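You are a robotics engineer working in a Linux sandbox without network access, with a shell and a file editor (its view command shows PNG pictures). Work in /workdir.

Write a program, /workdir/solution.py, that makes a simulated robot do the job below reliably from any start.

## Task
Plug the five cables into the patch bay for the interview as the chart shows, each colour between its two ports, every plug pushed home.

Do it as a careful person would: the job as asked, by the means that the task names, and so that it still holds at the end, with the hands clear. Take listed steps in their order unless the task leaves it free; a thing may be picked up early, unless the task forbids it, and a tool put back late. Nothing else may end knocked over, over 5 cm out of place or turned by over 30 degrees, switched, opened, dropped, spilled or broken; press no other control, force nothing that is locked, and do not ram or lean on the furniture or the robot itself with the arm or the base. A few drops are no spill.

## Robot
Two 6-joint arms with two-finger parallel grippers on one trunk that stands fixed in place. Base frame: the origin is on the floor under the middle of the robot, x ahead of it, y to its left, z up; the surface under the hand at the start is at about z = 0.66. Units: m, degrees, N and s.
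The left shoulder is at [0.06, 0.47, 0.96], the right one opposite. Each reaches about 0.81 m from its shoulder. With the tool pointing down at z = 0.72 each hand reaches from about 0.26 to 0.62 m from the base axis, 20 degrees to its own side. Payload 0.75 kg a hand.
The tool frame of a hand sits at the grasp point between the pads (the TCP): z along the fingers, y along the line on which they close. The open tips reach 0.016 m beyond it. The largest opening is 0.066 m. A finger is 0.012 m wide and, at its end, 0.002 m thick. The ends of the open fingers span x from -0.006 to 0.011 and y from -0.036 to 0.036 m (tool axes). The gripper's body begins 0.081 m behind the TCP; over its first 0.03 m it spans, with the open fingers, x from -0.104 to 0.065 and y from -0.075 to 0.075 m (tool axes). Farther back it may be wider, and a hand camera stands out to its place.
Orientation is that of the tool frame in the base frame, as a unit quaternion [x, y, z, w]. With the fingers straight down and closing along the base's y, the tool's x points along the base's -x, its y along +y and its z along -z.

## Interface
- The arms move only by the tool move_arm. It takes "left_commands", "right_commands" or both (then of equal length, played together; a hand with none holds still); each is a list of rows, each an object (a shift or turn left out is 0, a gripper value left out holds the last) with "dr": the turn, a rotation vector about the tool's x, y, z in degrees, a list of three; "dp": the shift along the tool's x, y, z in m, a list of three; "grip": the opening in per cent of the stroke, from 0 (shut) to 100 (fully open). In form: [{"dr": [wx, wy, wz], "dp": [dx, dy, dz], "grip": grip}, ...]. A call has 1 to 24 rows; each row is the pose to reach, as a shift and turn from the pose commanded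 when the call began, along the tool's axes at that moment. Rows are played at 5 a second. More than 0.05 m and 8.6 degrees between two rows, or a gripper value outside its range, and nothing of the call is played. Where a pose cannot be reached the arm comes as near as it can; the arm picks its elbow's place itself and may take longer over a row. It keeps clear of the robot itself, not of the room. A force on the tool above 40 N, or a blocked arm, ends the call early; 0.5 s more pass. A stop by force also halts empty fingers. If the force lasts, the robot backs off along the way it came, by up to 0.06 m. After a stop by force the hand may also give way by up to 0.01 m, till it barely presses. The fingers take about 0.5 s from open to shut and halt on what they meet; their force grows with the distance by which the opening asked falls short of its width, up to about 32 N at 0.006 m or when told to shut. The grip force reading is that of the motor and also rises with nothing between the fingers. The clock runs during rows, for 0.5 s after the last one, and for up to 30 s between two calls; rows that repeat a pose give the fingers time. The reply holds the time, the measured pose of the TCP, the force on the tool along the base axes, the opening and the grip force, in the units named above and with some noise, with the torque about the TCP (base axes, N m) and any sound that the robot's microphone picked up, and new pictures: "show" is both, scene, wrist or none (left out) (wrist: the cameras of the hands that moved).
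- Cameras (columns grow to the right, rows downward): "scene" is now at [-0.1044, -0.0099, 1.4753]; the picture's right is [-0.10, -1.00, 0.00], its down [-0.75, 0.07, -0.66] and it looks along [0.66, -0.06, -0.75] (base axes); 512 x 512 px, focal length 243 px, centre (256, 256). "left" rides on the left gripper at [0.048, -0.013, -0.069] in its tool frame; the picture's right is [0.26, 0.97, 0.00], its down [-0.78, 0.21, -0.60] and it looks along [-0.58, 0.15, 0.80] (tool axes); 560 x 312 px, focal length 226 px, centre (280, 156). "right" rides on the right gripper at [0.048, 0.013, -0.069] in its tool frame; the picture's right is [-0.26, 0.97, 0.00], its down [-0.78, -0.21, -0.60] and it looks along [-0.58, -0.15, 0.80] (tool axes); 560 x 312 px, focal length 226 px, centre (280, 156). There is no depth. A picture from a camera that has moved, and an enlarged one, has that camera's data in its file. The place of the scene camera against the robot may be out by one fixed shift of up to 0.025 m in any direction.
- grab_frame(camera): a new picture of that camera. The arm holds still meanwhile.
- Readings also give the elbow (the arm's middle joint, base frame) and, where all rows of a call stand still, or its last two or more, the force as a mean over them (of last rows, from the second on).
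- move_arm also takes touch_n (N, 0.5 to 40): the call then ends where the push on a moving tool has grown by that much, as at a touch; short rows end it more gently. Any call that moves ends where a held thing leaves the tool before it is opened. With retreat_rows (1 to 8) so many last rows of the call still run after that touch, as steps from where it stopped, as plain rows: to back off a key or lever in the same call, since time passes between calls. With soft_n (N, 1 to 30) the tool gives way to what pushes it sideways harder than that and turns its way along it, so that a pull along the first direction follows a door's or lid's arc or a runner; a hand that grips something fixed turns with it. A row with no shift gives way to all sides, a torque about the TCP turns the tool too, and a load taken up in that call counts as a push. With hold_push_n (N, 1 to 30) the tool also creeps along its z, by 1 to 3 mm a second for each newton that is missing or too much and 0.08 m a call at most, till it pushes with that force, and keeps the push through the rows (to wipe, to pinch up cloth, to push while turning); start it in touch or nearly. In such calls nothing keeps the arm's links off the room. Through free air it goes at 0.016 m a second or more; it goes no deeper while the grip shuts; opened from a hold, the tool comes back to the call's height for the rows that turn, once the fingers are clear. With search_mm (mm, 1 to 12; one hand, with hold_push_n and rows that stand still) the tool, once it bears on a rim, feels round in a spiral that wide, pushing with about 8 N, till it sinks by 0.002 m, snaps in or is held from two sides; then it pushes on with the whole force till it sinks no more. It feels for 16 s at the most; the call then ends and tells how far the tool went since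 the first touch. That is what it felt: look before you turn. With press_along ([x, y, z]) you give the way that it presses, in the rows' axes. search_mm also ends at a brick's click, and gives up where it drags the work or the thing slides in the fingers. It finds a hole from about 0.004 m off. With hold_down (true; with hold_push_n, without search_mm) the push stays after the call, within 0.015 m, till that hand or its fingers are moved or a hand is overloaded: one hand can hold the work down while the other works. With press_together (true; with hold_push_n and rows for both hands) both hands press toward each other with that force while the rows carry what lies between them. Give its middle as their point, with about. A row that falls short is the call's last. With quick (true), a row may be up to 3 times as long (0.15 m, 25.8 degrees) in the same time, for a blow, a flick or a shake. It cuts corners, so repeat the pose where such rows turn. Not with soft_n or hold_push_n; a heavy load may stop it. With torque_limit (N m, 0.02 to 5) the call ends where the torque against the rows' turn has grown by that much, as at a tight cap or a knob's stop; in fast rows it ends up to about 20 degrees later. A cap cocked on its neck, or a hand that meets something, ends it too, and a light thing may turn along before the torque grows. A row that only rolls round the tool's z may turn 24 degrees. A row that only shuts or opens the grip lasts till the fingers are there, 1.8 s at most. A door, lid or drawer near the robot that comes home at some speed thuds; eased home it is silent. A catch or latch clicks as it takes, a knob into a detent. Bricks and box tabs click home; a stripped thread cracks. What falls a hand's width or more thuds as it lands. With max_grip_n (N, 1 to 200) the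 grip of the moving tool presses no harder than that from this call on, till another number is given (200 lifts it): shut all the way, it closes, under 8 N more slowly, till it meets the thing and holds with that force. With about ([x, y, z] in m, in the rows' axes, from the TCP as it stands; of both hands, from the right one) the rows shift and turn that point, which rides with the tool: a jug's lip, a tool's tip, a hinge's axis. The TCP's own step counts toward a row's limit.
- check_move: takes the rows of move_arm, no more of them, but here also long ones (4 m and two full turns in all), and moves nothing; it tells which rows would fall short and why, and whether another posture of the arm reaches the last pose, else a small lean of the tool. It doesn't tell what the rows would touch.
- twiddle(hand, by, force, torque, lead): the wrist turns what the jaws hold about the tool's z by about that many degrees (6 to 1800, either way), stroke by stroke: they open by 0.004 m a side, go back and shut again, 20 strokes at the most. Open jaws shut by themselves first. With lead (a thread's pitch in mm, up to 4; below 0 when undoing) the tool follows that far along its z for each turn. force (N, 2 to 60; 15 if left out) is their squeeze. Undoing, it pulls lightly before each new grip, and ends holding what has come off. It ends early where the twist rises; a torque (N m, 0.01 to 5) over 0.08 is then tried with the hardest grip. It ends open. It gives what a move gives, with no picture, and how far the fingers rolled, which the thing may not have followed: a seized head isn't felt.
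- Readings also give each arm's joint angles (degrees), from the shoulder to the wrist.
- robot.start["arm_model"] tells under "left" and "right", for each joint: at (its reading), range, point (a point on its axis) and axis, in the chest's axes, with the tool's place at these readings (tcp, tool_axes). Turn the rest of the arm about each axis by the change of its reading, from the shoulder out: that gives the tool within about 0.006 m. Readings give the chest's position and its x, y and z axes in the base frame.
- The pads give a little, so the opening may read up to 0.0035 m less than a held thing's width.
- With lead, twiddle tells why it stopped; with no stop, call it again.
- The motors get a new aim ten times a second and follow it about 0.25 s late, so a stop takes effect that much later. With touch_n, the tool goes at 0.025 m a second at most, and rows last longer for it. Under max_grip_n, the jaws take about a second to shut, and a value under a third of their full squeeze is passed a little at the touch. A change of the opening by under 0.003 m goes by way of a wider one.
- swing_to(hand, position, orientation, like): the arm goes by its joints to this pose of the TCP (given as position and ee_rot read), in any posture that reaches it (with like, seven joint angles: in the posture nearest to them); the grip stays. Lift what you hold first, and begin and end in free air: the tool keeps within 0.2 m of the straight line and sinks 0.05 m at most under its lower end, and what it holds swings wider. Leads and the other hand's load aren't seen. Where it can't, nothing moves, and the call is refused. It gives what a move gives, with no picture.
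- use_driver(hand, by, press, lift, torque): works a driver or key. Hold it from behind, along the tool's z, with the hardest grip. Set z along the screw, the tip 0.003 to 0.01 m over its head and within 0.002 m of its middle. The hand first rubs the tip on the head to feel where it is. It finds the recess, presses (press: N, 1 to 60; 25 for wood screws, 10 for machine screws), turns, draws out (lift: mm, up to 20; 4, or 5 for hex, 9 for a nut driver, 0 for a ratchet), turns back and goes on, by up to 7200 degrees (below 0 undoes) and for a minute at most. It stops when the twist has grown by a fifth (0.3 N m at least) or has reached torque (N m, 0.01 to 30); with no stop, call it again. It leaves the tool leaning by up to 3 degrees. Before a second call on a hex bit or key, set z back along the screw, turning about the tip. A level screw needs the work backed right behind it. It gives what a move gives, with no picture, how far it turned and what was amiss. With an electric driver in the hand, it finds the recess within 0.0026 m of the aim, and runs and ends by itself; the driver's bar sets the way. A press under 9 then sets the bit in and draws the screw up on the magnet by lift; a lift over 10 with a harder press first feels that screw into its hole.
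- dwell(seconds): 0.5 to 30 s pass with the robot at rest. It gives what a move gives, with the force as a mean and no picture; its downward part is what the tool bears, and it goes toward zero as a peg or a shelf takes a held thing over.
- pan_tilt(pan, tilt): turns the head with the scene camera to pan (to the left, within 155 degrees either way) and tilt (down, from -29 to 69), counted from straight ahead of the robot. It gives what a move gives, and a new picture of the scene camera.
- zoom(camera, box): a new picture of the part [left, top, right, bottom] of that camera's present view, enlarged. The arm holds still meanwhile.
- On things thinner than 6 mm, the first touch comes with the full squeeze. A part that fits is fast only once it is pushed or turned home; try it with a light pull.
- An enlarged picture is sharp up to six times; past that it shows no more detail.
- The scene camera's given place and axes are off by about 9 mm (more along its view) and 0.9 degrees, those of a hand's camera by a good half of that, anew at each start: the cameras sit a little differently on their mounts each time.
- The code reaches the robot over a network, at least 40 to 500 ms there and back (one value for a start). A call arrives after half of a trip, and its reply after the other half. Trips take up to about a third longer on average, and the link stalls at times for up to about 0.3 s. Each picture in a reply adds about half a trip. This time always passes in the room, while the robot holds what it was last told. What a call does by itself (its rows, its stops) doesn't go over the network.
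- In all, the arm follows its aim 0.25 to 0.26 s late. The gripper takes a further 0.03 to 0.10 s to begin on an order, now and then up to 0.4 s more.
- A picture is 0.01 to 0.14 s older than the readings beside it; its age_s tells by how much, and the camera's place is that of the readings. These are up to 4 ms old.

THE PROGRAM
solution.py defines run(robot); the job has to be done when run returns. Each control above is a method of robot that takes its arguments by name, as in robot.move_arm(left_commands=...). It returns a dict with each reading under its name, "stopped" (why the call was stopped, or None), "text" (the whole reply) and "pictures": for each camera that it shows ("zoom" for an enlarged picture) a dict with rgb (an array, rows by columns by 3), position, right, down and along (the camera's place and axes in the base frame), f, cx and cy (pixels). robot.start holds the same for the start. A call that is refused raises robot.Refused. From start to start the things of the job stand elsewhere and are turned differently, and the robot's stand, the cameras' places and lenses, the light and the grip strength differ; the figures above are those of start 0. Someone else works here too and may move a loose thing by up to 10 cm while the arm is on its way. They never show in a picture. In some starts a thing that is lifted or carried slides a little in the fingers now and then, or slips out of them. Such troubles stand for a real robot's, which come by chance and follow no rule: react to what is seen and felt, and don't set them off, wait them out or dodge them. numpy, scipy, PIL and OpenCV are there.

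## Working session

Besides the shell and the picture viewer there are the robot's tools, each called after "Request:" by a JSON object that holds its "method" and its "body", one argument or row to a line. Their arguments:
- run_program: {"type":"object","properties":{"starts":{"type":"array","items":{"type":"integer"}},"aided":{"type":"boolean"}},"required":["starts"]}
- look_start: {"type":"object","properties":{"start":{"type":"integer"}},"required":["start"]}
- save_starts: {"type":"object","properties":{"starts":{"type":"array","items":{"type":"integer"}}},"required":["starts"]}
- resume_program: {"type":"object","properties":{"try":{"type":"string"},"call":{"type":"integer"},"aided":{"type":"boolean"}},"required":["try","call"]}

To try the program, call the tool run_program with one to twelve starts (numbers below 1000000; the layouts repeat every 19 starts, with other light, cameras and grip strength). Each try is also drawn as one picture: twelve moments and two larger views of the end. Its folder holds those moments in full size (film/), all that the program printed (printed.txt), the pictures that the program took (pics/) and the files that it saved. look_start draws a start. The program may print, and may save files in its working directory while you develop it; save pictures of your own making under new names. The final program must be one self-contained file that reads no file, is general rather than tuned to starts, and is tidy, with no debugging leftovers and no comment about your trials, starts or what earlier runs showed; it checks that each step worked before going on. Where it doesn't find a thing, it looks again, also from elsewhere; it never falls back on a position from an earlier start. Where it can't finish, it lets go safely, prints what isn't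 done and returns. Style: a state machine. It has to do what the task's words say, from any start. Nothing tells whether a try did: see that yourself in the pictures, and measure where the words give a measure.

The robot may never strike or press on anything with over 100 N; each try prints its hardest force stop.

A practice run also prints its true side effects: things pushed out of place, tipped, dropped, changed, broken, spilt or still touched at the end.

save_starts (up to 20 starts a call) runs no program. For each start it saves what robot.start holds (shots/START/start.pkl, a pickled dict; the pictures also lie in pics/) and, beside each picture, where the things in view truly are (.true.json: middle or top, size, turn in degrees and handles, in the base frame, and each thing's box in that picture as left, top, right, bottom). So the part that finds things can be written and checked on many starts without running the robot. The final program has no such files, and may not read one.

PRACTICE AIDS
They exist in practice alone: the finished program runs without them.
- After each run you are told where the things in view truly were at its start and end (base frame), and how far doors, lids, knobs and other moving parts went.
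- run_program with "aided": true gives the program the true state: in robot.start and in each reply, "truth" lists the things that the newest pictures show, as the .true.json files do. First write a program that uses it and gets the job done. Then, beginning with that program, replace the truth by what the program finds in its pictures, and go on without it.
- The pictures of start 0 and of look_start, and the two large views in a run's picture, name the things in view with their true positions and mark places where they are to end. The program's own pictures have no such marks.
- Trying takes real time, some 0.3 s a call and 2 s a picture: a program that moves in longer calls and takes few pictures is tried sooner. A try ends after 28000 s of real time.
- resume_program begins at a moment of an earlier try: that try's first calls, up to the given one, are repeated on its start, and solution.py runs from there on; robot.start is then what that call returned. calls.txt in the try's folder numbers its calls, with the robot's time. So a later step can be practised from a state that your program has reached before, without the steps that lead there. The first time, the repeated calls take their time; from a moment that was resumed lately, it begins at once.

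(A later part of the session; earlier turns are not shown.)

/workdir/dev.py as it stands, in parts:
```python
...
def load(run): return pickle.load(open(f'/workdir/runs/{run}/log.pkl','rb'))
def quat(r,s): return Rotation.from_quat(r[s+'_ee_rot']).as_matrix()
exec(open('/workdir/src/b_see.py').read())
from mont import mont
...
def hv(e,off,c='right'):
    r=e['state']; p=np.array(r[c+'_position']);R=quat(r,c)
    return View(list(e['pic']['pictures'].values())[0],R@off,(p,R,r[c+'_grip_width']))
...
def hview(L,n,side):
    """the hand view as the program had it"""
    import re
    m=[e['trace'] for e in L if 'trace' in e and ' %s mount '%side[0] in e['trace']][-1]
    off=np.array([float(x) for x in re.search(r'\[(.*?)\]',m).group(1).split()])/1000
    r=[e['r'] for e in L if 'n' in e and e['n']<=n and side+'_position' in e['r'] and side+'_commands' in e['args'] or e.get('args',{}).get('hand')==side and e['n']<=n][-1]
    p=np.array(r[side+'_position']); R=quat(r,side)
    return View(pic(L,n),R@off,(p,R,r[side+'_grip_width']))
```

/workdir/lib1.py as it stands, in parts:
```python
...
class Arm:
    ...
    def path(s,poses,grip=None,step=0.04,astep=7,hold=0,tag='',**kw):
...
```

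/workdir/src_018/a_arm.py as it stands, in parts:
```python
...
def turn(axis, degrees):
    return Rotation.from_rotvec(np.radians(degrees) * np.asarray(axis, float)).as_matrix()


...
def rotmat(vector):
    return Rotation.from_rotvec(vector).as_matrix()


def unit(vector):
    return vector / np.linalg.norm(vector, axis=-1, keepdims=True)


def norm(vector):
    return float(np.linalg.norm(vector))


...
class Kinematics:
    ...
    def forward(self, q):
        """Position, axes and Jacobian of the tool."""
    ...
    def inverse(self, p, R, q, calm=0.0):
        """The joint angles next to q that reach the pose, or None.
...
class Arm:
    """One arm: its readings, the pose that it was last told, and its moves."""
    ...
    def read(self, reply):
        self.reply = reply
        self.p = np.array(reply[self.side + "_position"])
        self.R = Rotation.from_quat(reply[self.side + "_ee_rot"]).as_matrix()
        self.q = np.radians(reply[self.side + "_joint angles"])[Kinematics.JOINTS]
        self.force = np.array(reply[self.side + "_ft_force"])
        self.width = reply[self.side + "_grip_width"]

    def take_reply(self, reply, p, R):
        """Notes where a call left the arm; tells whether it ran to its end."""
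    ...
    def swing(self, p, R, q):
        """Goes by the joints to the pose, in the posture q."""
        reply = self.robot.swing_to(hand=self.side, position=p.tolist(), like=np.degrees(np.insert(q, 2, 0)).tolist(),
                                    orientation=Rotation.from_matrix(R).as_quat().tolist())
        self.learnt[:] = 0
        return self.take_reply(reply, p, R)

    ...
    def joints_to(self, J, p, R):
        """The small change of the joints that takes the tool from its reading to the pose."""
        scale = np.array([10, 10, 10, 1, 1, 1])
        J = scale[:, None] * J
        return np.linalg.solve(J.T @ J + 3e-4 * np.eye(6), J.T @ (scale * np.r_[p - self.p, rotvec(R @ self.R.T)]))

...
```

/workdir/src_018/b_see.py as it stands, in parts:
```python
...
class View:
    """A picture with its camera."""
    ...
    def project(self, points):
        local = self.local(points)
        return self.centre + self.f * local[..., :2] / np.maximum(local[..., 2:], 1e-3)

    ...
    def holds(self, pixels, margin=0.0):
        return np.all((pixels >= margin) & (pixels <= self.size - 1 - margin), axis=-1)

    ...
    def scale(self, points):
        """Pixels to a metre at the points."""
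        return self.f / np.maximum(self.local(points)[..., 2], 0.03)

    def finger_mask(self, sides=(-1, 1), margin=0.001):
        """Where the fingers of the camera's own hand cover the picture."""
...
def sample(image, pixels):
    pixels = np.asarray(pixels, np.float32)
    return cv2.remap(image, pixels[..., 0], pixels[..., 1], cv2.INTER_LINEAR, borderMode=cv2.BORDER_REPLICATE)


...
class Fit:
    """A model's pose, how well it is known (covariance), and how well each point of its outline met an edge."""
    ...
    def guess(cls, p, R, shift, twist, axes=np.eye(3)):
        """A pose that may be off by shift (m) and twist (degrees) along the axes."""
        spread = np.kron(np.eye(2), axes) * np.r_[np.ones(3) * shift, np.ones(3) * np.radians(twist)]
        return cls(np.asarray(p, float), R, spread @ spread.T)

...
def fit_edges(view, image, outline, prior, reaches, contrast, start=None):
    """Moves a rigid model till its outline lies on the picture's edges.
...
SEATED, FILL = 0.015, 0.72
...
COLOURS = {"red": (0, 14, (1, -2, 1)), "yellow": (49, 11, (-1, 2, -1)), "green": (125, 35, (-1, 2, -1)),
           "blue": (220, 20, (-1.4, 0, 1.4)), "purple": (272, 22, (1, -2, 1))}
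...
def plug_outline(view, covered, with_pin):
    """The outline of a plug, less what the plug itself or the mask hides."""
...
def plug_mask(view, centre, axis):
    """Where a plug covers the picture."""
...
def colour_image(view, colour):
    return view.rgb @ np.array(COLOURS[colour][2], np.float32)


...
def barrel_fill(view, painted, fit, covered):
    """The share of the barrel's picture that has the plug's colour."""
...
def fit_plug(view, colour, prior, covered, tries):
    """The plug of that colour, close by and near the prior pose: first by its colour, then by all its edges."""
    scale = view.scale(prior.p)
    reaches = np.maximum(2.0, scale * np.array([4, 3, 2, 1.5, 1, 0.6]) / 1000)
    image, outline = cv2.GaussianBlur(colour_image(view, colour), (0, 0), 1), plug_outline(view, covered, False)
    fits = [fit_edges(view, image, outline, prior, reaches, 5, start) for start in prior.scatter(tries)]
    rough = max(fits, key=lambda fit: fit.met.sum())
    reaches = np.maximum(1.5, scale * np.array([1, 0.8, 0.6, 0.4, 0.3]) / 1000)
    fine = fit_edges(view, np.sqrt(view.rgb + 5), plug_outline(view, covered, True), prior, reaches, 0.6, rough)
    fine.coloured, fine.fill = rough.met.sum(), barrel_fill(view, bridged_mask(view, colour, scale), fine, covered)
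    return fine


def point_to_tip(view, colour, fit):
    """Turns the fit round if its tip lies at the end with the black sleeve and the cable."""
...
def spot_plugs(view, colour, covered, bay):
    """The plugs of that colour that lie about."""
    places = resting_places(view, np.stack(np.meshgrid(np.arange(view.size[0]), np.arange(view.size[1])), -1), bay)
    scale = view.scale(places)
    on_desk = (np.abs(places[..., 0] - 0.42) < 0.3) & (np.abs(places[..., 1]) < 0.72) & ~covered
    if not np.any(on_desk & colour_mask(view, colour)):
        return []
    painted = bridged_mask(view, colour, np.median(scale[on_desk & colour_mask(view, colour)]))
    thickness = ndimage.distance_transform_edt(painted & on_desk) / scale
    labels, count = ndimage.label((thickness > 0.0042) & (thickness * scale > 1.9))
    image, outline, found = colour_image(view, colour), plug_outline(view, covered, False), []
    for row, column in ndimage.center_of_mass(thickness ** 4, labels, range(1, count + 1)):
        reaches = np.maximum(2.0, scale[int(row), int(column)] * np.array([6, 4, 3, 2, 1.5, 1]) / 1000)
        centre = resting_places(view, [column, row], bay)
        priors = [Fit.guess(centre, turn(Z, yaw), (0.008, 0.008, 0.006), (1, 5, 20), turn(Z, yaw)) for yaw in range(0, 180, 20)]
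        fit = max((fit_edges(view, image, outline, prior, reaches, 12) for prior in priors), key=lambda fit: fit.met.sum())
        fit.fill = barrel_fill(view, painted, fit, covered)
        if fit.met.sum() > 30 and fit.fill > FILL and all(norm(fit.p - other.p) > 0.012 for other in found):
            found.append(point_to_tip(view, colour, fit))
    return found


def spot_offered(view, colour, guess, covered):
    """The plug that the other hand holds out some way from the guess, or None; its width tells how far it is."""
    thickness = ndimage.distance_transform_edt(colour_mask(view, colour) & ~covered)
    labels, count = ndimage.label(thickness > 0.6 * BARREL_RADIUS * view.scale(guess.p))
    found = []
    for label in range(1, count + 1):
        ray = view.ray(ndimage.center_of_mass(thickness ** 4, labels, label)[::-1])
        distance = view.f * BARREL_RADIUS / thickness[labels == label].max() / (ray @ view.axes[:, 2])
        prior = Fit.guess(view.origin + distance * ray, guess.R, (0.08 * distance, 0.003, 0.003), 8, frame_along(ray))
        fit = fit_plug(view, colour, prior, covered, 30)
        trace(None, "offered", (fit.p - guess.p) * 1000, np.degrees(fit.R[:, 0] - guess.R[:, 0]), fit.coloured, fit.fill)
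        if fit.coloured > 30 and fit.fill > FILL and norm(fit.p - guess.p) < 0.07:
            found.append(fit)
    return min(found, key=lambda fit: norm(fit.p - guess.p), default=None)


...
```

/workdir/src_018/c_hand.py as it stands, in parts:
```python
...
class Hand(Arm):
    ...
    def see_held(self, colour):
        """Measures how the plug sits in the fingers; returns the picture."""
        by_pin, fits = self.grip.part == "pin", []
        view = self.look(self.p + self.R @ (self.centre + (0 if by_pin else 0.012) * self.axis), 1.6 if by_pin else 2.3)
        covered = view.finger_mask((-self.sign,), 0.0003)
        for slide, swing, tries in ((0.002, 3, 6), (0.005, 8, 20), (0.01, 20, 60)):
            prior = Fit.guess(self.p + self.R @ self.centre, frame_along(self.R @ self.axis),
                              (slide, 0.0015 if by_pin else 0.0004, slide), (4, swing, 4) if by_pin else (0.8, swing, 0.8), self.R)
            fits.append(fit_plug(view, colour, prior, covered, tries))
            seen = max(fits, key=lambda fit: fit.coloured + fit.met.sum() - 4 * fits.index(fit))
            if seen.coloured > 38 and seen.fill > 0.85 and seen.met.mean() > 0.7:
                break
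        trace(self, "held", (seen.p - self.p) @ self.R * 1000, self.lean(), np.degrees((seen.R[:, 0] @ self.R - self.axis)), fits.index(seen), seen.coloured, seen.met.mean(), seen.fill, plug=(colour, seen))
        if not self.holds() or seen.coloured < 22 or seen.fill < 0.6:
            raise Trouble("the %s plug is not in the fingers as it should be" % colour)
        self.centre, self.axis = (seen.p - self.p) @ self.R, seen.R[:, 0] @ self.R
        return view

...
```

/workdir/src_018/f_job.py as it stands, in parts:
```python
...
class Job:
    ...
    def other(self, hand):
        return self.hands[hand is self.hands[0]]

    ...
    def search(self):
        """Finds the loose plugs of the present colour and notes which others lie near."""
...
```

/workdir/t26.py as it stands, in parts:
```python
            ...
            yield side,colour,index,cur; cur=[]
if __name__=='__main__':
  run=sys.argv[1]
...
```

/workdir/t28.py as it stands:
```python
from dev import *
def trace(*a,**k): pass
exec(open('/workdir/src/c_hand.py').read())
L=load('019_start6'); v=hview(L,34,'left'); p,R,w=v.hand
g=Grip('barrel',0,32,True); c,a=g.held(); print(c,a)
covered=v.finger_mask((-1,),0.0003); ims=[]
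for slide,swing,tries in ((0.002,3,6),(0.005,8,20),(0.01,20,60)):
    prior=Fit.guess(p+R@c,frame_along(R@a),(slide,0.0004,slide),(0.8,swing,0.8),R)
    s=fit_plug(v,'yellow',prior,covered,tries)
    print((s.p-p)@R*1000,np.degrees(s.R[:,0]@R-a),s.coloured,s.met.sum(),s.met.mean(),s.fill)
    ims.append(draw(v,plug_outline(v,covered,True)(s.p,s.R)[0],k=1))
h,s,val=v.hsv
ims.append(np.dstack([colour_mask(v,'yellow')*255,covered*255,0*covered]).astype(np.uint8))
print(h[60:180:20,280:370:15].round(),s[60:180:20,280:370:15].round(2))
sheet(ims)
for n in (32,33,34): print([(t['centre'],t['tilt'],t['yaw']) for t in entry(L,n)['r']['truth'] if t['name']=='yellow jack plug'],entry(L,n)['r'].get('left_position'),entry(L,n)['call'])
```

View /workdir/m.png

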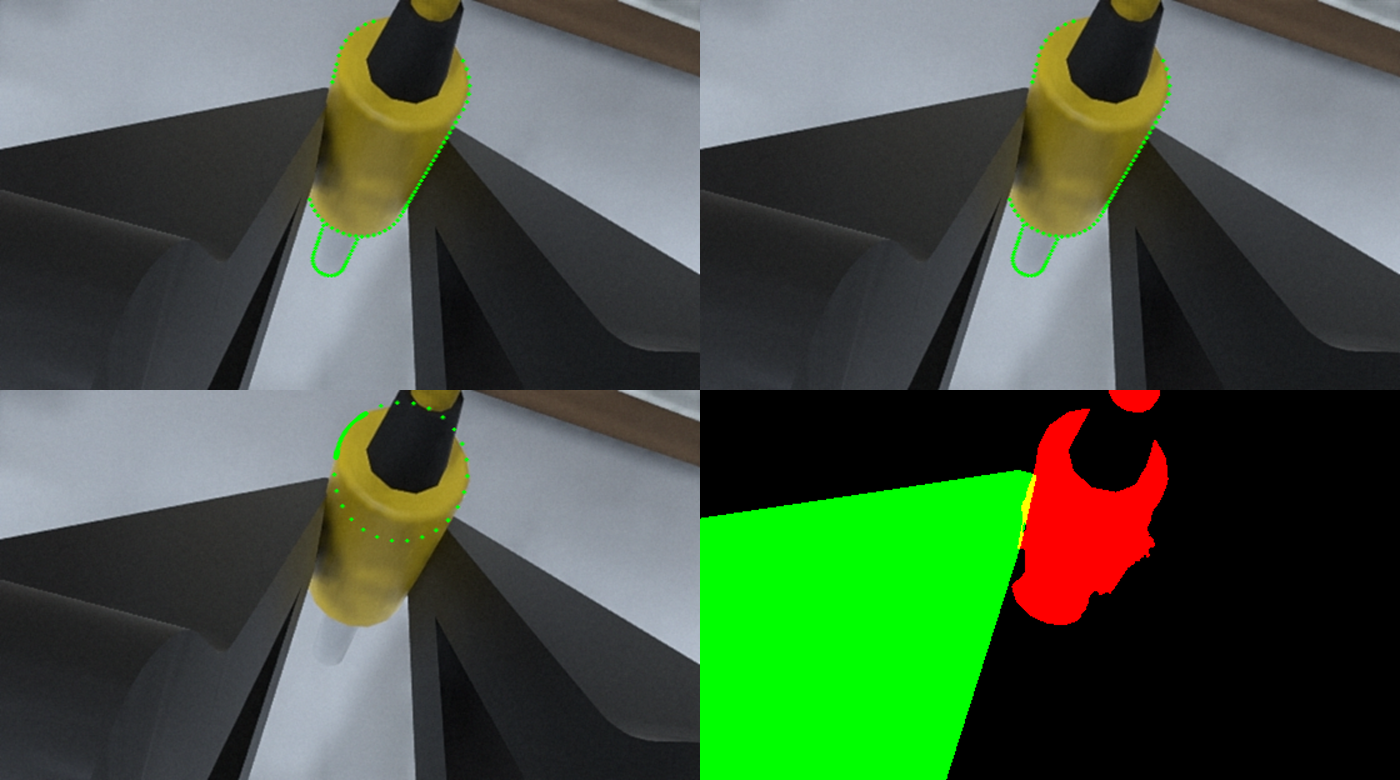

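```bash
cd /workdir && cat > mkset.py <<'E'
# scene search views with truth -> set_scene.pkl
from dev import *
import re,os
out=pickle.load(open('set_scene.pkl','rb')) if os.path.exists('set_scene.pkl') else []
done={o['run'] for o in out}
for run in sys.argv[1:]:
    if run in done: continue
    L=load(run); tr=[e['trace'] for e in L if 'trace' in e]
    vec=lambda s:np.array([float(x) for x in re.search(r'\[(.*?)\]',s).group(1).split()])
    sb=[vec(s) for s in tr if 'scene bay' in s]
    shift=sb[1]-sb[0]; bay=sb[1]; state=''
    for e in L:
        if 'trace' in e:
            if '===' in e['trace']: state=e['trace'].split()[-1]
            if 'scene bay' in e['trace']: bay=vec(e['trace'])
        elif e.get('call')=='zoom' and e['args']['camera']=='scene' and state=='plan':
            out.append(dict(run=run,n=e['n'],pic=e['r']['pictures']['zoom'],shift=shift,bay=bay,truth=e['r'].get('truth')))
pickle.dump(out,open('set_scene.pkl','wb')); print(len(out))
E
python mkset.py 017_start0 017_start3 017_start9 018_start1 018_start2 018_start4 018_start5 019_start6 019_start7
cat > t29.py <<'E'
from dev import *
import time
def trace(*a,**k): pass
S=pickle.load(open('set_scene.pkl','rb')); n=0; miss=[]; false=[]; bad=[]; good=[]; t0=time.time()
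for k,o in enumerate(S):
    if len(sys.argv)>1 and str(k) not in sys.argv[1:]: continue
    v=View(o['pic'],o['shift']); bay=Fit(np.r_[o['bay'][:2],0.705],np.eye(3),None)
    for colour in COLOURS:
        T=[t for t in o['truth'] if t['name']==colour+' jack plug']
        seated=[t for t in T if abs(t['centre'][2]-0.705)<0.004]
        cov=v.finger_mask()
        for t in seated: cov|=plug_mask(v,np.array(t['centre'])-0.01*X,X)
        F=spot_plugs(v,colour,cov,bay); used=set()
        for f in F:
            mid=f.p+0.01*f.R[:,0]; d=[norm((mid-t['centre'])[:2]) for t in T]
            h,s,val=v.hsv; sat=float(sample(s,v.project(np.array([[f.p+a*f.R[:,0] for a in (-0.008,0,0.008)]]))).mean())
            info=(k,o['run'],o['n'],colour,f.p.round(3),round(f.met.sum()),round(f.fill,2),round(float(f.sureness),2),round(sat,2))
            if not d or min(d)>0.03: false.append(info); continue
            i=int(np.argmin(d)); used.add(i); t=T[i]
            if t in seated: continue
            dy=(np.degrees(np.arctan2(f.R[1,0],f.R[0,0]))-(t['yaw']+90)+90)%180-90
            (bad if abs(dy)>15 else good).append(info+(round(dy),))
        for i,t in enumerate(T):
            if i not in used and t not in seated and v.holds(v.project(np.array(t['centre'])),15): miss.append((k,o['run'],o['n'],colour,t['centre']))
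print('good',len(good),'bad',len(bad),'false',len(false),'miss',len(miss),'%.0f s'%(time.time()-t0))
G=np.array([g[5:9] for g in good]); print('good pct',np.percentile(G,[0,2,10,50],axis=0))
for name,l in (('bad',bad),('false',false),('miss',miss)):
    for x in l[:14]: print(name,*x)
E
python t29.py
```

```text
135
good 381 bad 13 false 164 miss 6 183 s
good pct [[36.     0.77   1.42   0.46 ]
 [51.6    0.96   1.824  0.46 ]
 [59.     0.99   2.22   0.49 ]
 [75.     1.     2.48   0.67 ]]
bad 44 017_start9 532 yellow [ 0.364 -0.124  0.669] 31 0.75 0.3 0.55 -20
bad 68 018_start2 488 green [ 0.542 -0.457  0.667] 59 0.97 2.48 0.46 48
bad 69 018_start2 505 green [ 0.542 -0.457  0.668] 56 0.96 2.42 0.46 35
bad 82 018_start4 653 purple [ 0.569 -0.309  0.753] 89 1.0 2.04 0.48 -24
bad 83 018_start4 670 purple [ 0.569 -0.309  0.753] 90 1.0 2.04 0.48 -24
bad 84 018_start4 687 purple [ 0.569 -0.309  0.753] 90 1.0 2.08 0.48 -24
bad 92 018_start5 422 green [ 0.496 -0.428  0.667] 72 0.96 2.4 0.47 86
bad 102 019_start6 168 blue [0.546 0.298 0.672] 35 1.0 0.61 0.7 -34
bad 104 019_start6 238 blue [0.543 0.298 0.671] 42 1.0 0.16 0.66 -88
bad 117 019_start6 647 blue [0.544 0.298 0.67 ] 41 1.0 0.17 0.66 -88
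bad 118 019_start6 649 blue [0.547 0.297 0.672] 49 1.0 0.08 0.64 64
bad 119 019_start6 651 blue [0.545 0.297 0.672] 41 1.0 0.05 0.65 58
bad 120 019_start6 653 blue [0.548 0.297 0.672] 51 1.0 0.02 0.64 65
false 6 017_start0 396 red [ 0.29  -0.105  0.673] 37 0.78 0.13 0.44
false 7 017_start0 445 red [ 0.291 -0.105  0.673] 36 0.79 0.16 0.45
false 8 017_start0 499 red [ 0.324 -0.114  0.667] 50 0.78 0.7 0.66
false 9 017_start0 544 red [ 0.324 -0.114  0.667] 49 0.76 0.77 0.66
false 10 017_start0 565 red [ 0.324 -0.114  0.668] 48 0.77 0.77 0.66
false 23 017_start3 400 yellow [ 0.324 -0.129  0.673] 31 0.72 0.33 0.68
false 40 017_start9 345 blue [ 0.279 -0.009  0.669] 33 0.72 0.04 0.44
false 41 017_start9 395 blue [ 0.279 -0.009  0.669] 34 0.74 0.02 0.44
false 52 018_start1 68 yellow [0.343 0.136 0.671] 32 0.88 1.01 0.78
false 68 018_start2 488 red [ 0.292 -0.122  0.67 ] 34 0.72 0.88 0.55
false 70 018_start2 574 yellow [ 0.406 -0.213  0.669] 55 0.76 0.38 0.5
false 70 018_start2 574 green [ 0.404 -0.213  0.671] 55 0.93 0.17 0.5
false 70 018_start2 574 green [ 0.386 -0.214  0.673] 55 0.92 1.07 0.47
false 71 018_start2 624 green [ 0.405 -0.213  0.669] 56 0.8 0.08 0.49
miss 102 019_start6 168 blue [0.55, 0.316, 0.672]
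miss 104 019_start6 238 blue [0.555, 0.297, 0.671]
miss 117 019_start6 647 blue [0.555, 0.297, 0.671]
miss 118 019_start6 649 blue [0.555, 0.297, 0.671]
miss 119 019_start6 651 blue [0.551, 0.316, 0.672]
miss 120 019_start6 653 blue [0.555, 0.297, 0.671]
```

```bash
cd /workdir && python - <<'E'
s=open('src/b_see.py').read()
old=s[s.index('    thickness = ndimage.distance_transform_edt(painted & on_desk) / scale'):s.index('def spot_offered')]
new='''    thickness = ndimage.distance_transform_edt(painted & on_desk) / scale
    thickness *= (thickness * scale > 1.9) & (ndimage.uniform_filter(view.hsv[1], 5) > 0.37)
    image, outline, fits = colour_image(view, colour), plug_outline(view, covered, False), []
    while thickness.max() > 0.0042:
        seed = np.unravel_index(thickness.argmax(), thickness.shape)
        thickness[np.linalg.norm(places - places[seed], axis=2) < 0.008] = 0
        reaches = np.maximum(2.0, scale[seed] * np.array([6, 4, 3, 2, 1.5, 1]) / 1000)
        for yaw in range(0, 180, 20):
            prior = Fit.guess(places[seed], turn(Z, yaw), (0.008, 0.008, 0.006), (1, 5, 20), turn(Z, yaw))
            fit = fit_edges(view, image, outline, prior, reaches, 12)
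            if fit.met.sum() > 30 and barrel_fill(view, painted, fit, covered) > FILL:
                fits.append(point_to_tip(view, colour, fit))
    found = []
    for fit in sorted(fits, key=lambda fit: -fit.met.sum() - 10 * fit.sureness):
        if fit.sureness > 1.1 and all(norm(fit.p - other.p) > 0.012 for other in found):
            found.append(fit)
    return found


'''
s=s.replace(old,new)
s=s.replace('''    rough = max(fits, key=lambda fit: fit.met.sum())
    reaches = np.maximum(1.5''','''    rough = max(fits, key=lambda fit: fit.met.sum() * min(0.3, norm(np.cross(fit.R[:, 0], unit(fit.p - view.origin)))))
    reaches = np.maximum(1.5''')
open('src/b_see.py','w').write(s)
s=open('src/c_hand.py').read()
s=s.replace("key=lambda fit: fit.coloured + fit.met.sum() - 4 * fits.index(fit))","key=lambda fit: (fit.coloured + fit.met.sum()) * min(fit.fill, 0.85) - 4 * fits.index(fit))")
open('src/c_hand.py','w').write(s)
s=open('t29.py').read()
s=s.replace("round(f.fill,2)","1")
open('t29.py','w').write(s)
E
python t28.py | head -4; python t29.py
```

```text
[-0.0008  0.      0.0105] [-0.848   0.      0.5299]
[1.6884 0.6075 9.8068] [0.2189 0.0263 0.3476] 50.643340884274785 61.17344371724428 0.6507813161408966 1.0
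[1.7002 0.6066 9.7885] [0.2201 0.0249 0.3494] 50.78463988502335 61.334474777367596 0.6524944125251871 1.0
[1.7033 0.6058 9.7813] [0.2206 0.025  0.3501] 50.8832195090268 61.32515502500192 0.6523952662234247 1.0
good 414 bad 11 false 111 miss 1 304 s
good pct [[32.      1.      1.11    0.34  ]
 [36.      1.      1.4378  0.4452]
 [55.3     1.      2.22    0.49  ]
 [74.      1.      2.49    0.67  ]]
bad 68 018_start2 488 green [ 0.54  -0.456  0.669] 58 1 2.47 0.45 48
bad 68 018_start2 488 green [ 0.551 -0.463  0.671] 38 1 2.15 0.4 51
bad 69 018_start2 505 green [ 0.543 -0.458  0.666] 66 1 2.33 0.46 35
bad 69 018_start2 505 green [ 0.553 -0.464  0.669] 38 1 2.01 0.37 34
bad 82 018_start4 653 purple [ 0.574 -0.311  0.748] 89 1 2.17 0.48 -22
bad 82 018_start4 653 purple [ 0.557 -0.311  0.755] 40 1 1.91 0.42 -22
bad 83 018_start4 670 purple [ 0.571 -0.31   0.751] 89 1 2.14 0.48 -22
bad 83 018_start4 670 purple [ 0.557 -0.311  0.754] 41 1 1.94 0.41 -21
bad 84 018_start4 687 purple [ 0.569 -0.309  0.753] 90 1 2.1 0.48 -24
bad 84 018_start4 687 purple [ 0.551 -0.311  0.756] 33 1 1.14 0.33 -21
bad 92 018_start5 422 green [ 0.495 -0.428  0.667] 71 1 2.41 0.47 86
false 8 017_start0 499 red [ 0.32  -0.111  0.669] 37 1 1.3 0.64
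false 22 017_start3 376 green [ 0.618 -0.481  0.67 ] 41 1 2.11 0.47
false 24 017_start3 457 purple [ 0.616 -0.546  0.67 ] 42 1 1.81 0.46
false 25 017_start3 473 purple [ 0.616 -0.546  0.67 ] 42 1 1.84 0.46
false 78 018_start4 426 red [ 0.51  -0.165  0.669] 41 1 1.29 0.72
false 78 018_start4 426 blue [ 0.506 -0.052  0.674] 41 1 2.16 0.71
false 79 018_start4 475 red [ 0.509 -0.09   0.671] 42 1 1.19 0.72
false 79 018_start4 475 red [ 0.509 -0.165  0.669] 41 1 1.15 0.73
false 79 018_start4 475 yellow [ 0.508 -0.014  0.672] 43 1 1.13 0.78
false 79 018_start4 475 green [ 0.507 -0.202  0.672] 42 1 2.22 0.55
false 79 018_start4 475 blue [ 0.509 -0.052  0.671] 41 1 2.2 0.71
false 80 018_start4 574 yellow [ 0.512 -0.224  0.671] 40 1 2.3 0.76
false 80 018_start4 574 green [ 0.516 -0.187  0.67 ] 41 1 1.86 0.54
false 80 018_start4 574 green [0.535 0.037 0.671] 41 1 1.57 0.52
miss 102 019_start6 168 blue [0.55, 0.316, 0.672]
```

```bash
cd /workdir && python - <<'E'
s=open('src/b_see.py').read()
old=s[s.index('            if fit.met.sum() > 30 and barrel_fill(view, painted, fit, covered) > FILL:'):s.index('def spot_offered')]
new='''            if fit.met.sum() > 30:
                fits.append(point_to_tip(view, colour, fit))
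    found = []
    for fit in sorted(fits, key=lambda fit: -fit.met.sum() - 10 * fit.sureness):
        if fit.sureness > 1.1 and barrel_fill(view, painted, fit, covered) > FILL:
            found.append(fit)
            painted &= ~plug_mask(view, fit.p, fit.R[:, 0])
    return found


'''
s=s.replace(old,new)
open('src/b_see.py','w').write(s)
s=open('t29.py').read()
s=s.replace("for t in seated: cov|=plug_mask(v,np.array(t['centre'])-0.01*X,X)","pass")
s=s.replace("if not d or min(d)>0.03:","if any(norm(v.project(f.p)-v.project(np.array(t['centre'])-0.01*X))<18 for t in seated): continue\n            if not d or min(d)>0.03:")
s=s.replace("used.add(i); t=T[i]","t=T[i]\n            if i in used: false.append(info); continue\n            used.add(i)")
open('t29.py','w').write(s)
E
python t29.py
```

```text
good 391 bad 6 false 4 miss 1 560 s
good pct [[46.     1.     1.61   0.46 ]
 [51.     1.     1.968  0.46 ]
 [59.     1.     2.25   0.49 ]
 [75.     1.     2.5    0.68 ]]
bad 68 018_start2 488 green [ 0.54  -0.456  0.669] 58 1 2.47 0.45 48
bad 69 018_start2 505 green [ 0.543 -0.458  0.666] 66 1 2.33 0.46 35
bad 82 018_start4 653 purple [ 0.574 -0.311  0.748] 89 1 2.17 0.48 -22
bad 83 018_start4 670 purple [ 0.571 -0.31   0.751] 89 1 2.14 0.48 -22
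bad 84 018_start4 687 purple [ 0.569 -0.309  0.753] 90 1 2.1 0.48 -24
bad 92 018_start5 422 green [ 0.495 -0.428  0.667] 71 1 2.41 0.47 86
false 8 017_start0 499 red [ 0.32  -0.111  0.669] 37 1 1.3 0.64
false 102 019_start6 168 blue [0.549 0.293 0.669] 49 1 2.56 0.71
false 123 019_start6 681 green [ 0.338 -0.161  0.669] 30 1 1.31 0.38
false 124 019_start6 683 green [ 0.339 -0.161  0.672] 32 1 1.47 0.39
miss 102 019_start6 168 blue [0.55, 0.316, 0.672]
```

```bash
cd /workdir && python t26.py 019_start7 2 3 9 10 8 | cut -c1-120
```

```text
left blue 4
 #168 F0 [-0.4 -1.3 -1.1] [-2.7  5.1  1. ] true [0. 0. 0.] z -1 tilt 0 yaw 0.0 w
 #169 F0 [ 2.1  0.1 -0.6] [-1.2  4.3  1.4] true [3. 1. 0.] z -1 tilt 0 yaw 0.0 
 #170 F0 [ 2.5 -0.6 -1.2] [-6.8 10.3  5.7] true [3. 0. 0.] z -1 tilt 0 yaw 0.0 
 #171 F1 [8.1 0.  0.1] [-2.4  3.1  0.9] true [8. 1. 1.] z 0 tilt 1 yaw 0.0 
 #172 F1 [10.7  0.3 -0.5] [-4.4  7.   2.4] true [11.  1.  0.] z -1 tilt 1 yaw 0.0 
 #173 F1 [11.5 -0.3 -0.8] [-9.5 12.4  6.9] true [12.  0.  0.] z -1 tilt 1 yaw 1.0 
 #174 F3 [12.6  0.2 -0.9] [-6.9  6.2  2.2] true [13.  1.  0.] z -1 tilt 1 yaw 1.0 
 #175 F3 [14.9  0.3 -0.6] [-5.7  4.  -0.6] true [15.  1.  0.] z -1 tilt 1 yaw 0.0 
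 #176 F3 [16.9  0.2 -0.9] [-9.2 10.5  4.2] true [17.  1.  0.] z -1 tilt 1 yaw 0.0 
 #177 F4 [17.1  0.2 -0.9] [-11.4  10.2   5.1] true [17.  0.  0.] z -1 tilt 1 yaw 1.0 
 #178 F6 [17.9  0.7 -0.7] [-15.9  12.7   7.7] true [18.  0.  0.] z -1 tilt 2 yaw 1.0 w
 #179 F8 [18.7  0.3 -1.1] [-20.3   9.4  13.8] true [19.  0.  0.] z -1 tilt 3 yaw 2.0 w
 #180 F10 [19.   0.8 -1. ] [-25.2  17.1  14.8] true [19.  0.  0.] z -1 tilt 3 yaw 2.0 w
 #181 F12 [19.   0.6 -0.4] [-2.2  0.9  4.9] true [19.  0.  0.] z -1 tilt 3 yaw 2.0 w
right blue 4
 #205 F4 [16.9  0.9  0. ] [-9.6 -5.5  3.3] true [0. 0. 0.] z 0 tilt 1 yaw -1.0 w
 #206 F6 [17.8  0.6 -0.6] [-12.4  -5.1   3.5] true [ 0.  0. -1.] z -1 tilt 1 yaw -1.0 w
 #207 F8 [18.6  0.3 -0.7] [-18.7 -11.8   7.8] true [ 1.  0. -1.] z -1 tilt 1 yaw -2.0 w
 #208 F10 [24.4 -0.2  0.2] [-12.8  -5.1   0.3] true [ 6. -1.  0.] z 0 tilt 1 yaw -1.0 w
 #209 F10 [29.2 -0.   0.3] [-18.   -7.2   2.9] true [11. -1.  0.] z 0 tilt 1 yaw -1.0 
left green 2
 #536 F0 [-0.  -5.7  1.8] [-3.1  5.2  3.2] true [0. 0. 0.] z 2 tilt 1 yaw 0.0 w
 #537 F0 [ 1.  -0.3 -2.1] [-1.8  0.1  3. ] true [ 1.  6. -4.] z -2 tilt 1 yaw 1.0 w
 #538 F1 [5.3 0.4 0.4] [-2.   0.6 -0.3] true [ 6.  6. -2.] z 0 tilt 0 yaw 1.0 w
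 #539 F1 [10.5  0.1  0.5] [-3.7  5.5  2.7] true [11.  6. -2.] z 0 tilt 0 yaw 0.0 
 #540 F1 [11.4 -0.2 -0.5] [-7.4  7.4  5.1] true [12.  5. -3.] z -1 tilt 1 yaw 3.0 
 #541 F3 [12.5 -0.1 -0.4] [-9.3  6.5 -0.7] true [12.  5. -3.] z -1 tilt 1 yaw 4.0 w
 #542 F3 [15.5  0.   0.6] [-3.2 -0.9  0.5] true [16.  5. -2.] z 0 tilt 0 yaw 1.0 
 #543 F4 [17.7  0.3  1. ] [-9.7  7.6  0.1] true [17.  5. -2.] z 0 tilt -1 yaw 0.0 
 #544 F4 [18.   0.4  0.9] [-8.7  5.4  1.6] true [18.  5. -2.] z 0 tilt -1 yaw 0.0 
 #545 F6 [19.8  0.7 -0.2] [-10.1   0.7   0.2] true [19.  5. -2.] z 0 tilt 1 yaw 2.0 w
 #546 F6 [19.8  0.6 -0.2] [-12.1   7.7   2.8] true [19.  5. -2.] z 0 tilt 1 yaw 2.0 
 #547 F8 [20.8  0.4 -0.1] [-16.8   9.3   6.7] true [20.  5. -2.] z 0 tilt 1 yaw 3.0 w
 #548 F8 [20.9  0.4 -0.1] [-20.2  12.1   7.8] true [20.  5. -3.] z -1 tilt 1 yaw 3.0 
 #549 F10 [21.3  0.5 -0.8] [-21.3  11.7   9.6] true [20.  5. -3.] z -1 tilt 2 yaw 4.0 w
 #550 F12 [24.   1.  -0.6] [-27.3  16.4  11.5] true [22.  5. -3.] z -1 tilt 2 yaw 4.0 w
 #551 F12 [24.6  1.3 -0.3] [-30.1  18.6  10.9] true [22.  5. -3.] z -1 tilt 2 yaw 4.0 
 #552 F14 [32.8  2.2  1.3] [-28.   16.8  10.6] true [30.  5. -2.] z 0 tilt 1 yaw 2.0 w
right purple 10
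 #590 F0 [ 1.6 -0.4  1.4] [-3.4 -1.6  1.4] true [0. 0. 0.] z 3 tilt -2 yaw 0.0 
 #591 F0 [ 3.5 -0.6  0.1] [-3.8 -2.2  0. ] true [ 2. -1. -1.] z 2 tilt -2 yaw 0.0 
 #592 F0 [ 5.1 -0.6 -0.2] [-3.3 -1.2 -0.4] true [ 4. -1. -1.] z 2 tilt -2 yaw 0.0 
 #593 F0 [ 6.5 -0.4 -0.1] [-4.1 -2.7 -1.8] true [ 5. -1. -1.] z 2 tilt -2 yaw 0.0 
 #594 F0 [ 7.9 -0.6 -0.3] [-3.5 -0.7 -0.9] true [ 6. -1. -2.] z 1 tilt -2 yaw -1.0 
 #595 F0 [ 9.2 -0.7 -0.6] [-3.3 -2.1  0. ] true [ 8. -1. -2.] z 1 tilt -2 yaw -1.0 
 #596 F0 [ 9.9 -0.4 -0.4] [-4.5 -3.2  0.4] true [ 9. -1. -2.] z 1 tilt -2 yaw -1.0 
 #597 F1 [11.5 -1.  -0.6] [-7.8 -3.2  0.5] true [10. -1. -2.] z 1 tilt -2 yaw -1.0 
 #598 F1 [12.1 -1.1 -0.4] [-5.6 -1.1 -3.3] true [11. -1. -2.] z 1 tilt -2 yaw 0.0 
 #599 F3 [13.8 -0.9 -0.7] [-9.  -3.5  0.8] true [12. -1. -2.] z 1 tilt -2 yaw -1.0 
 #600 F3 [14.5 -1.  -0.6] [-9.5 -2.9  0.3] true [13. -1. -2.] z 1 tilt -2 yaw -1.0 
 #601 F3 [15.8 -0.8 -0.7] [-9.4 -2.2 -2.3] true [14. -1. -2.] z 1 tilt -2 yaw -1.0 
 #602 F4 [17.  -1.  -0.6] [-8.  -2.4  0. ] true [15. -1. -2.] z 1 tilt -2 yaw 0.0 
 #603 F4 [17.2 -1.  -0.7] [-8.9 -0.7 -1.4] true [16. -1. -2.] z 1 tilt -3 yaw 0.0 
 #604 F6 [18.1 -1.1 -1. ] [-15.1  -3.8   0.1] true [17. -1. -2.] z 1 tilt -2 yaw -1.0 w
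 #605 F8 [19.  -1.1 -1. ] [-18.   -5.6   1.3] true [17.  0. -2.] z 1 tilt -2 yaw -1.0 w
 #606 F10 [21.9 -2.  -0.4] [-19.   -4.2  -0.4] true [20. -2. -2.] z 1 tilt -2 yaw -1.0 w
 #607 F10 [22.2 -2.2 -0.4] [-18.2  -4.2  -1.7] true [21. -2. -2.] z 1 tilt -2 yaw -1.0 
 #608 F12 [36.6 -7.6  2.6] [ -4.3  -2.6 -15.7] true [35. -8.  0.] z 3 tilt -4 yaw 1.0 w
right purple 10
 #632 F4 [20.1  0.   1.2] [-10.1  -1.9   5.1] true [0. 0. 0.] z 0 tilt 0 yaw 2.0 w
 #633 F6 [22.6  0.2  1.4] [-12.6  -2.2   3. ] true [2. 0. 0.] z 0 tilt 0 yaw 2.0 w
 #634 F6 [23.7  0.2  1.4] [-11.4  -2.3   1.3] true [4. 0. 0.] z 0 tilt 0 yaw 2.0 
 #635 F6 [25.6  0.4  1.3] [-11.7  -2.8   2.5] true [6. 0. 0.] z 0 tilt 0 yaw 2.0 
 #636 F6 [27.7  0.1  1.4] [-12.1  -3.6   3.2] true [8. 0. 0.] z 0 tilt 0 yaw 2.0 
 #637 F6 [29.5  0.4  1.7] [-11.5  -2.5   2.4] true [9. 0. 0.] z 0 tilt 0 yaw 2.0 
 #638 F6 [31.   0.4  1.8] [-11.9  -1.9   3.1] true [11.  1.  0.] z 0 tilt 0 yaw 2.0 
```

```bash
cd /workdir && cat > t30.py <<'E'
from dev import *
import re
def trace(*a,**k): pass
def replay(run):
    L=load(run); st=L[0]['start']
    class Rb: start=st
    arms={s:Arm(Rb,s) for s in ('left','right')}; out={}
    for e in L:
        if 'n' not in e: continue
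        a=e['args']
        for s,arm in arms.items():
            if e['call']=='swing_to' and a['hand']==s: p,R=np.array(a['position']),Rotation.from_quat(a['orientation']).as_matrix()
            elif s+'_commands' in a:
                row=a[s+'_commands'][-1]; p=arm.aim+arm.aim_axes@row['dp']; R=arm.aim_axes@rotmat(np.radians(row['dr']))
            else: continue
            try: arm.take_reply(e['r'],p,R)
            except Trouble: pass
            J=arm.kin.forward(arm.q)[2]
            out[e['n']]=dict(side=s,lead=arm.joints_to(J,arm.aim,arm.aim_axes),tau=-J.T@np.r_[arm.force,e['r'][s+'_torque']],q=arm.q.copy(),J=J,d=arm.aim-arm.p,stopped=e['r']['stopped'])
    pushes=[int(re.search(r'#(\d+)',e['trace']).group(1)) for e in L if ' push ' in e.get('trace','')]
    return out,pushes
if __name__=='__main__':
    out,p=replay('019_start7')
    for n in list(range(168,181))+list(range(543,552)): o=out[n]; print(n,'lead',np.degrees(o['lead']).round(2),'tau',o['tau'].round(2),'d',(o['d']*1000).round(1))
    print(np.degrees(o['q']).round())
    D=[]
    for run in ('019_start7','019_start6','018_start2'):
        out,p=replay(run); D+=[out[n] for n in p if not out[n]['stopped']]
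    for side in ('left','right'):
      for j in range(6):
        x=np.array([o['lead'][j] for o in D if o['side']==side]); y=np.array([o['tau'][j] for o in D if o['side']==side]); c=np.polyfit(x,y,1); print(side,j,c.round(2),np.std(y-np.polyval(c,x)).round(2),np.degrees(x.std()).round(2))
E
python t30.py
```

```text
Traceback (most recent call last):
  File "/workdir/t30.py", line 23, in <module>
    out,p=replay('019_start7')
          ~~~~~~^^^^^^^^^^^^^^
  File "/workdir/t30.py", line 16, in replay
    try: arm.take_reply(e['r'],p,R)
         ~~~~~~~~~~~~~~^^^^^^^^^^^^
  File "<string>", line 128, in take_reply
NameError: name 'trace' is not defined. Did you forget to import 'trace'?
```

```bash
cd /workdir && echo 'def trace(*a,**k): pass' >> dev.py && python t30.py
```

```text
168 lead [-0.2  -0.5  -0.89  0.13  0.03 -0.18] tau [ 0.15 -0.76 -1.55 -0.24  0.84  0.04] d [ 4.3 -5.7 10.1]
169 lead [-0.08 -0.4  -1.    0.09 -0.26 -0.25] tau [ 0.77 -0.26 -1.05 -0.02  0.84  0.03] d [ 3.6 -5.6  9.6]
170 lead [-0.27 -0.45 -0.87 -0.3  -0.09 -0.56] tau [-0.1   0.56 -2.14 -0.34  1.87 -0.06] d [ 5.8 -4.6 10. ]
171 lead [-0.59 -0.78 -0.45 -0.96  0.04  0.3 ] tau [-0.25 -0.34 -0.92 -0.32  0.45 -0.04] d [ 9.5 -2.3 12.2]
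172 lead [-0.88 -0.57 -0.87 -0.21  0.4  -0.48] tau [ 0.2  -0.59 -1.97 -0.38  1.42 -0.07] d [11.2 -3.  11.3]
173 lead [-1.01 -0.4  -1.26 -0.12  0.04 -1.09] tau [-0.7   0.59 -2.68 -0.59  2.2  -0.1 ] d [13.1 -2.4 11.6]
174 lead [-1.72 -0.67 -0.76 -1.1   0.35 -0.06] tau [-1.44 -0.77 -2.1  -0.74  1.11 -0.07] d [20.7  2.2 13. ]
175 lead [-1.58 -1.14 -0.4  -1.38  0.37  0.72] tau [-1.67 -1.94 -2.24 -0.76  0.69  0.04] d [19.8  1.3 16.5]
176 lead [-1.67 -0.73 -0.72 -0.88  0.66  0.24] tau [-1.19 -0.67 -2.96 -0.79  1.87 -0.06] d [19.7  0.9 13.4]
177 lead [-2.11 -0.49 -1.25 -0.91  0.15 -0.45] tau [-2.36 -0.3  -2.91 -0.99  1.81 -0.1 ] d [24.8  3.6 13.6]
178 lead [-3.22 -0.97 -0.57 -1.3   0.78 -0.38] tau [-3.87  0.25 -3.41 -1.37  2.21 -0.1 ] d [34.8  9.6 15.7]
179 lead [-4.26 -1.26 -0.46 -1.62  1.01 -0.58] tau [-7.16  4.17 -1.15 -1.47  1.62 -0.16] d [45.2 14.5 18.7]
180 lead [-5.32 -1.71  0.59 -3.11  2.38  0.39] tau [-7.11  2.47 -3.7  -2.04  3.28 -0.11] d [56.2 19.4 20.3]
543 lead [-1.67 -1.46 -1.3  -1.15  0.16  0.11] tau [-1.9  -2.7  -3.98 -1.28 -1.24 -0.05] d [22.2 -2.9 22.5]
544 lead [-1.98 -0.59 -1.23 -0.9   0.08 -0.56] tau [-2.15 -1.26 -2.68 -0.94 -0.92 -0.04] d [22.3  2.5 13.1]
545 lead [-2.82 -0.93 -0.9  -1.09 -0.35 -0.51] tau [-4.41 -1.3  -1.91 -1.29  0.08 -0.03] d [29.1  6.5 15.1]
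546 lead [-2.85 -0.39 -1.69 -1.15  0.21 -0.55] tau [-2.94 -1.49 -3.62 -1.39 -1.25 -0.08] d [30.9  6.3 13.9]
547 lead [-3.83 -0.94 -0.91 -1.8  -0.54 -0.33] tau [-4.6  -0.12 -3.73 -1.58 -1.53 -0.05] d [38.6 11.6 16.2]
548 lead [-3.8  -0.64 -1.52 -1.69 -0.13 -0.56] tau [-5.16 -0.53 -4.88 -2.01 -2.05 -0.1 ] d [39.5 10.5 16.2]
549 lead [-4.77 -1.24 -0.64 -2.75 -1.24  0.24] tau [-5.75  0.42 -4.4  -2.04 -2.12 -0.12] d [47.8 14.8 19.1]
550 lead [-5.48 -1.32 -0.74 -2.89 -1.17  0.2 ] tau [-6.84 -0.24 -6.25 -2.75 -3.1  -0.15] d [54.4 18.7 20.7]
551 lead [-5.67 -1.38 -0.49 -3.37 -1.66  0.37] tau [-7.56 -1.36 -7.43 -3.09 -3.51 -0.01] d [56.6 19.3 20.7]
[ 64.  60.  68. -49.  47.  95.]
left 0 [78.86  0.57] 0.52 1.57
left 1 [54.46  0.48] 1.25 0.69
left 2 [53.1  -1.73] 1.46 0.42
left 3 [44.59 -0.08] 0.27 0.81
left 4 [84.23 -0.48] 0.86 0.51
left 5 [ 3.29 -0.05] 0.05 0.41
right 0 [70.65  0.32] 0.41 1.15
right 1 [48.03 -0.27] 1.31 0.51
right 2 [127.11  -0.69] 1.52 0.49
right 3 [17.18 -0.52] 0.37 0.88
right 4 [80.1  -0.44] 0.63 0.44
right 5 [ 1.48 -0.02] 0.06 0.75
```

```bash
cd /workdir && python - <<'E'
s=open('t30.py').read()
s=s.replace("lead=arm.joints_to(J,arm.aim,arm.aim_axes),","lead=exact(arm),")
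s=s.replace("def replay(run):","""def exact(arm):
    p,R,_=arm.kin.forward(arm.q); q=arm.kin.inverse(p+arm.aim-arm.p,arm.aim_axes@arm.R.T@R,arm.q.copy())
    return np.zeros(6) if q is None else q-arm.q
def replay(run):""")
s=s.replace("list(range(168,181))+list(range(543,552))","list(range(176,181))+list(range(548,552))")
open('t30.py','w').write(s)
E
python t30.py
```

```text
176 lead [-1.65 -0.62 -0.93 -0.77  0.61  0.14] tau [-1.19 -0.67 -2.96 -0.79  1.87 -0.06] d [19.7  0.9 13.4]
177 lead [-2.09 -0.34 -1.54 -0.76  0.08 -0.59] tau [-2.36 -0.3  -2.91 -0.99  1.81 -0.1 ] d [24.8  3.6 13.6]
178 lead [-3.2  -0.7  -1.12 -1.02  0.63 -0.67] tau [-3.87  0.25 -3.41 -1.37  2.21 -0.1 ] d [34.8  9.6 15.7]
179 lead [-4.23 -0.79 -1.41 -1.16  0.73 -1.08] tau [-7.16  4.17 -1.15 -1.47  1.62 -0.16] d [45.2 14.5 18.7]
180 lead [-5.29 -0.99 -0.9  -2.48  1.96 -0.31] tau [-7.11  2.47 -3.7  -2.04  3.28 -0.11] d [56.2 19.4 20.3]
548 lead [-3.75 -0.36 -2.1  -1.36 -0.02 -0.88] tau [-5.16 -0.53 -4.88 -2.01 -2.05 -0.1 ] d [39.5 10.5 16.2]
549 lead [-4.72 -0.82 -1.51 -2.27 -1.05 -0.23] tau [-5.75  0.42 -4.4  -2.04 -2.12 -0.12] d [47.8 14.8 19.1]
550 lead [-5.41 -0.76 -1.9  -2.28 -0.9  -0.43] tau [-6.84 -0.24 -6.25 -2.75 -3.1  -0.15] d [54.4 18.7 20.7]
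551 lead [-5.62 -0.78 -1.75 -2.74 -1.37 -0.27] tau [-7.56 -1.36 -7.43 -3.09 -3.51 -0.01] d [56.6 19.3 20.7]
[ 64.  60.  68. -49.  47.  95.]
left 0 [79.63  0.57] 0.51 1.55
left 1 [58.47  0.37] 1.27 0.6
left 2 [134.47   0.07] 0.99 0.49
left 3 [53.21 -0.09] 0.32 0.66
left 4 [92.14 -0.56] 0.91 0.43
left 5 [ 4.44 -0.03] 0.05 0.38
right 0 [71.5   0.31] 0.41 1.14
right 1 [48.13 -0.36] 1.33 0.45
right 2 [160.16   0.39] 1.27 0.49
right 3 [16.18 -0.55] 0.4 0.81
right 4 [78.82 -0.46] 0.69 0.39
right 5 [ 1.61 -0.02] 0.06 0.74
```

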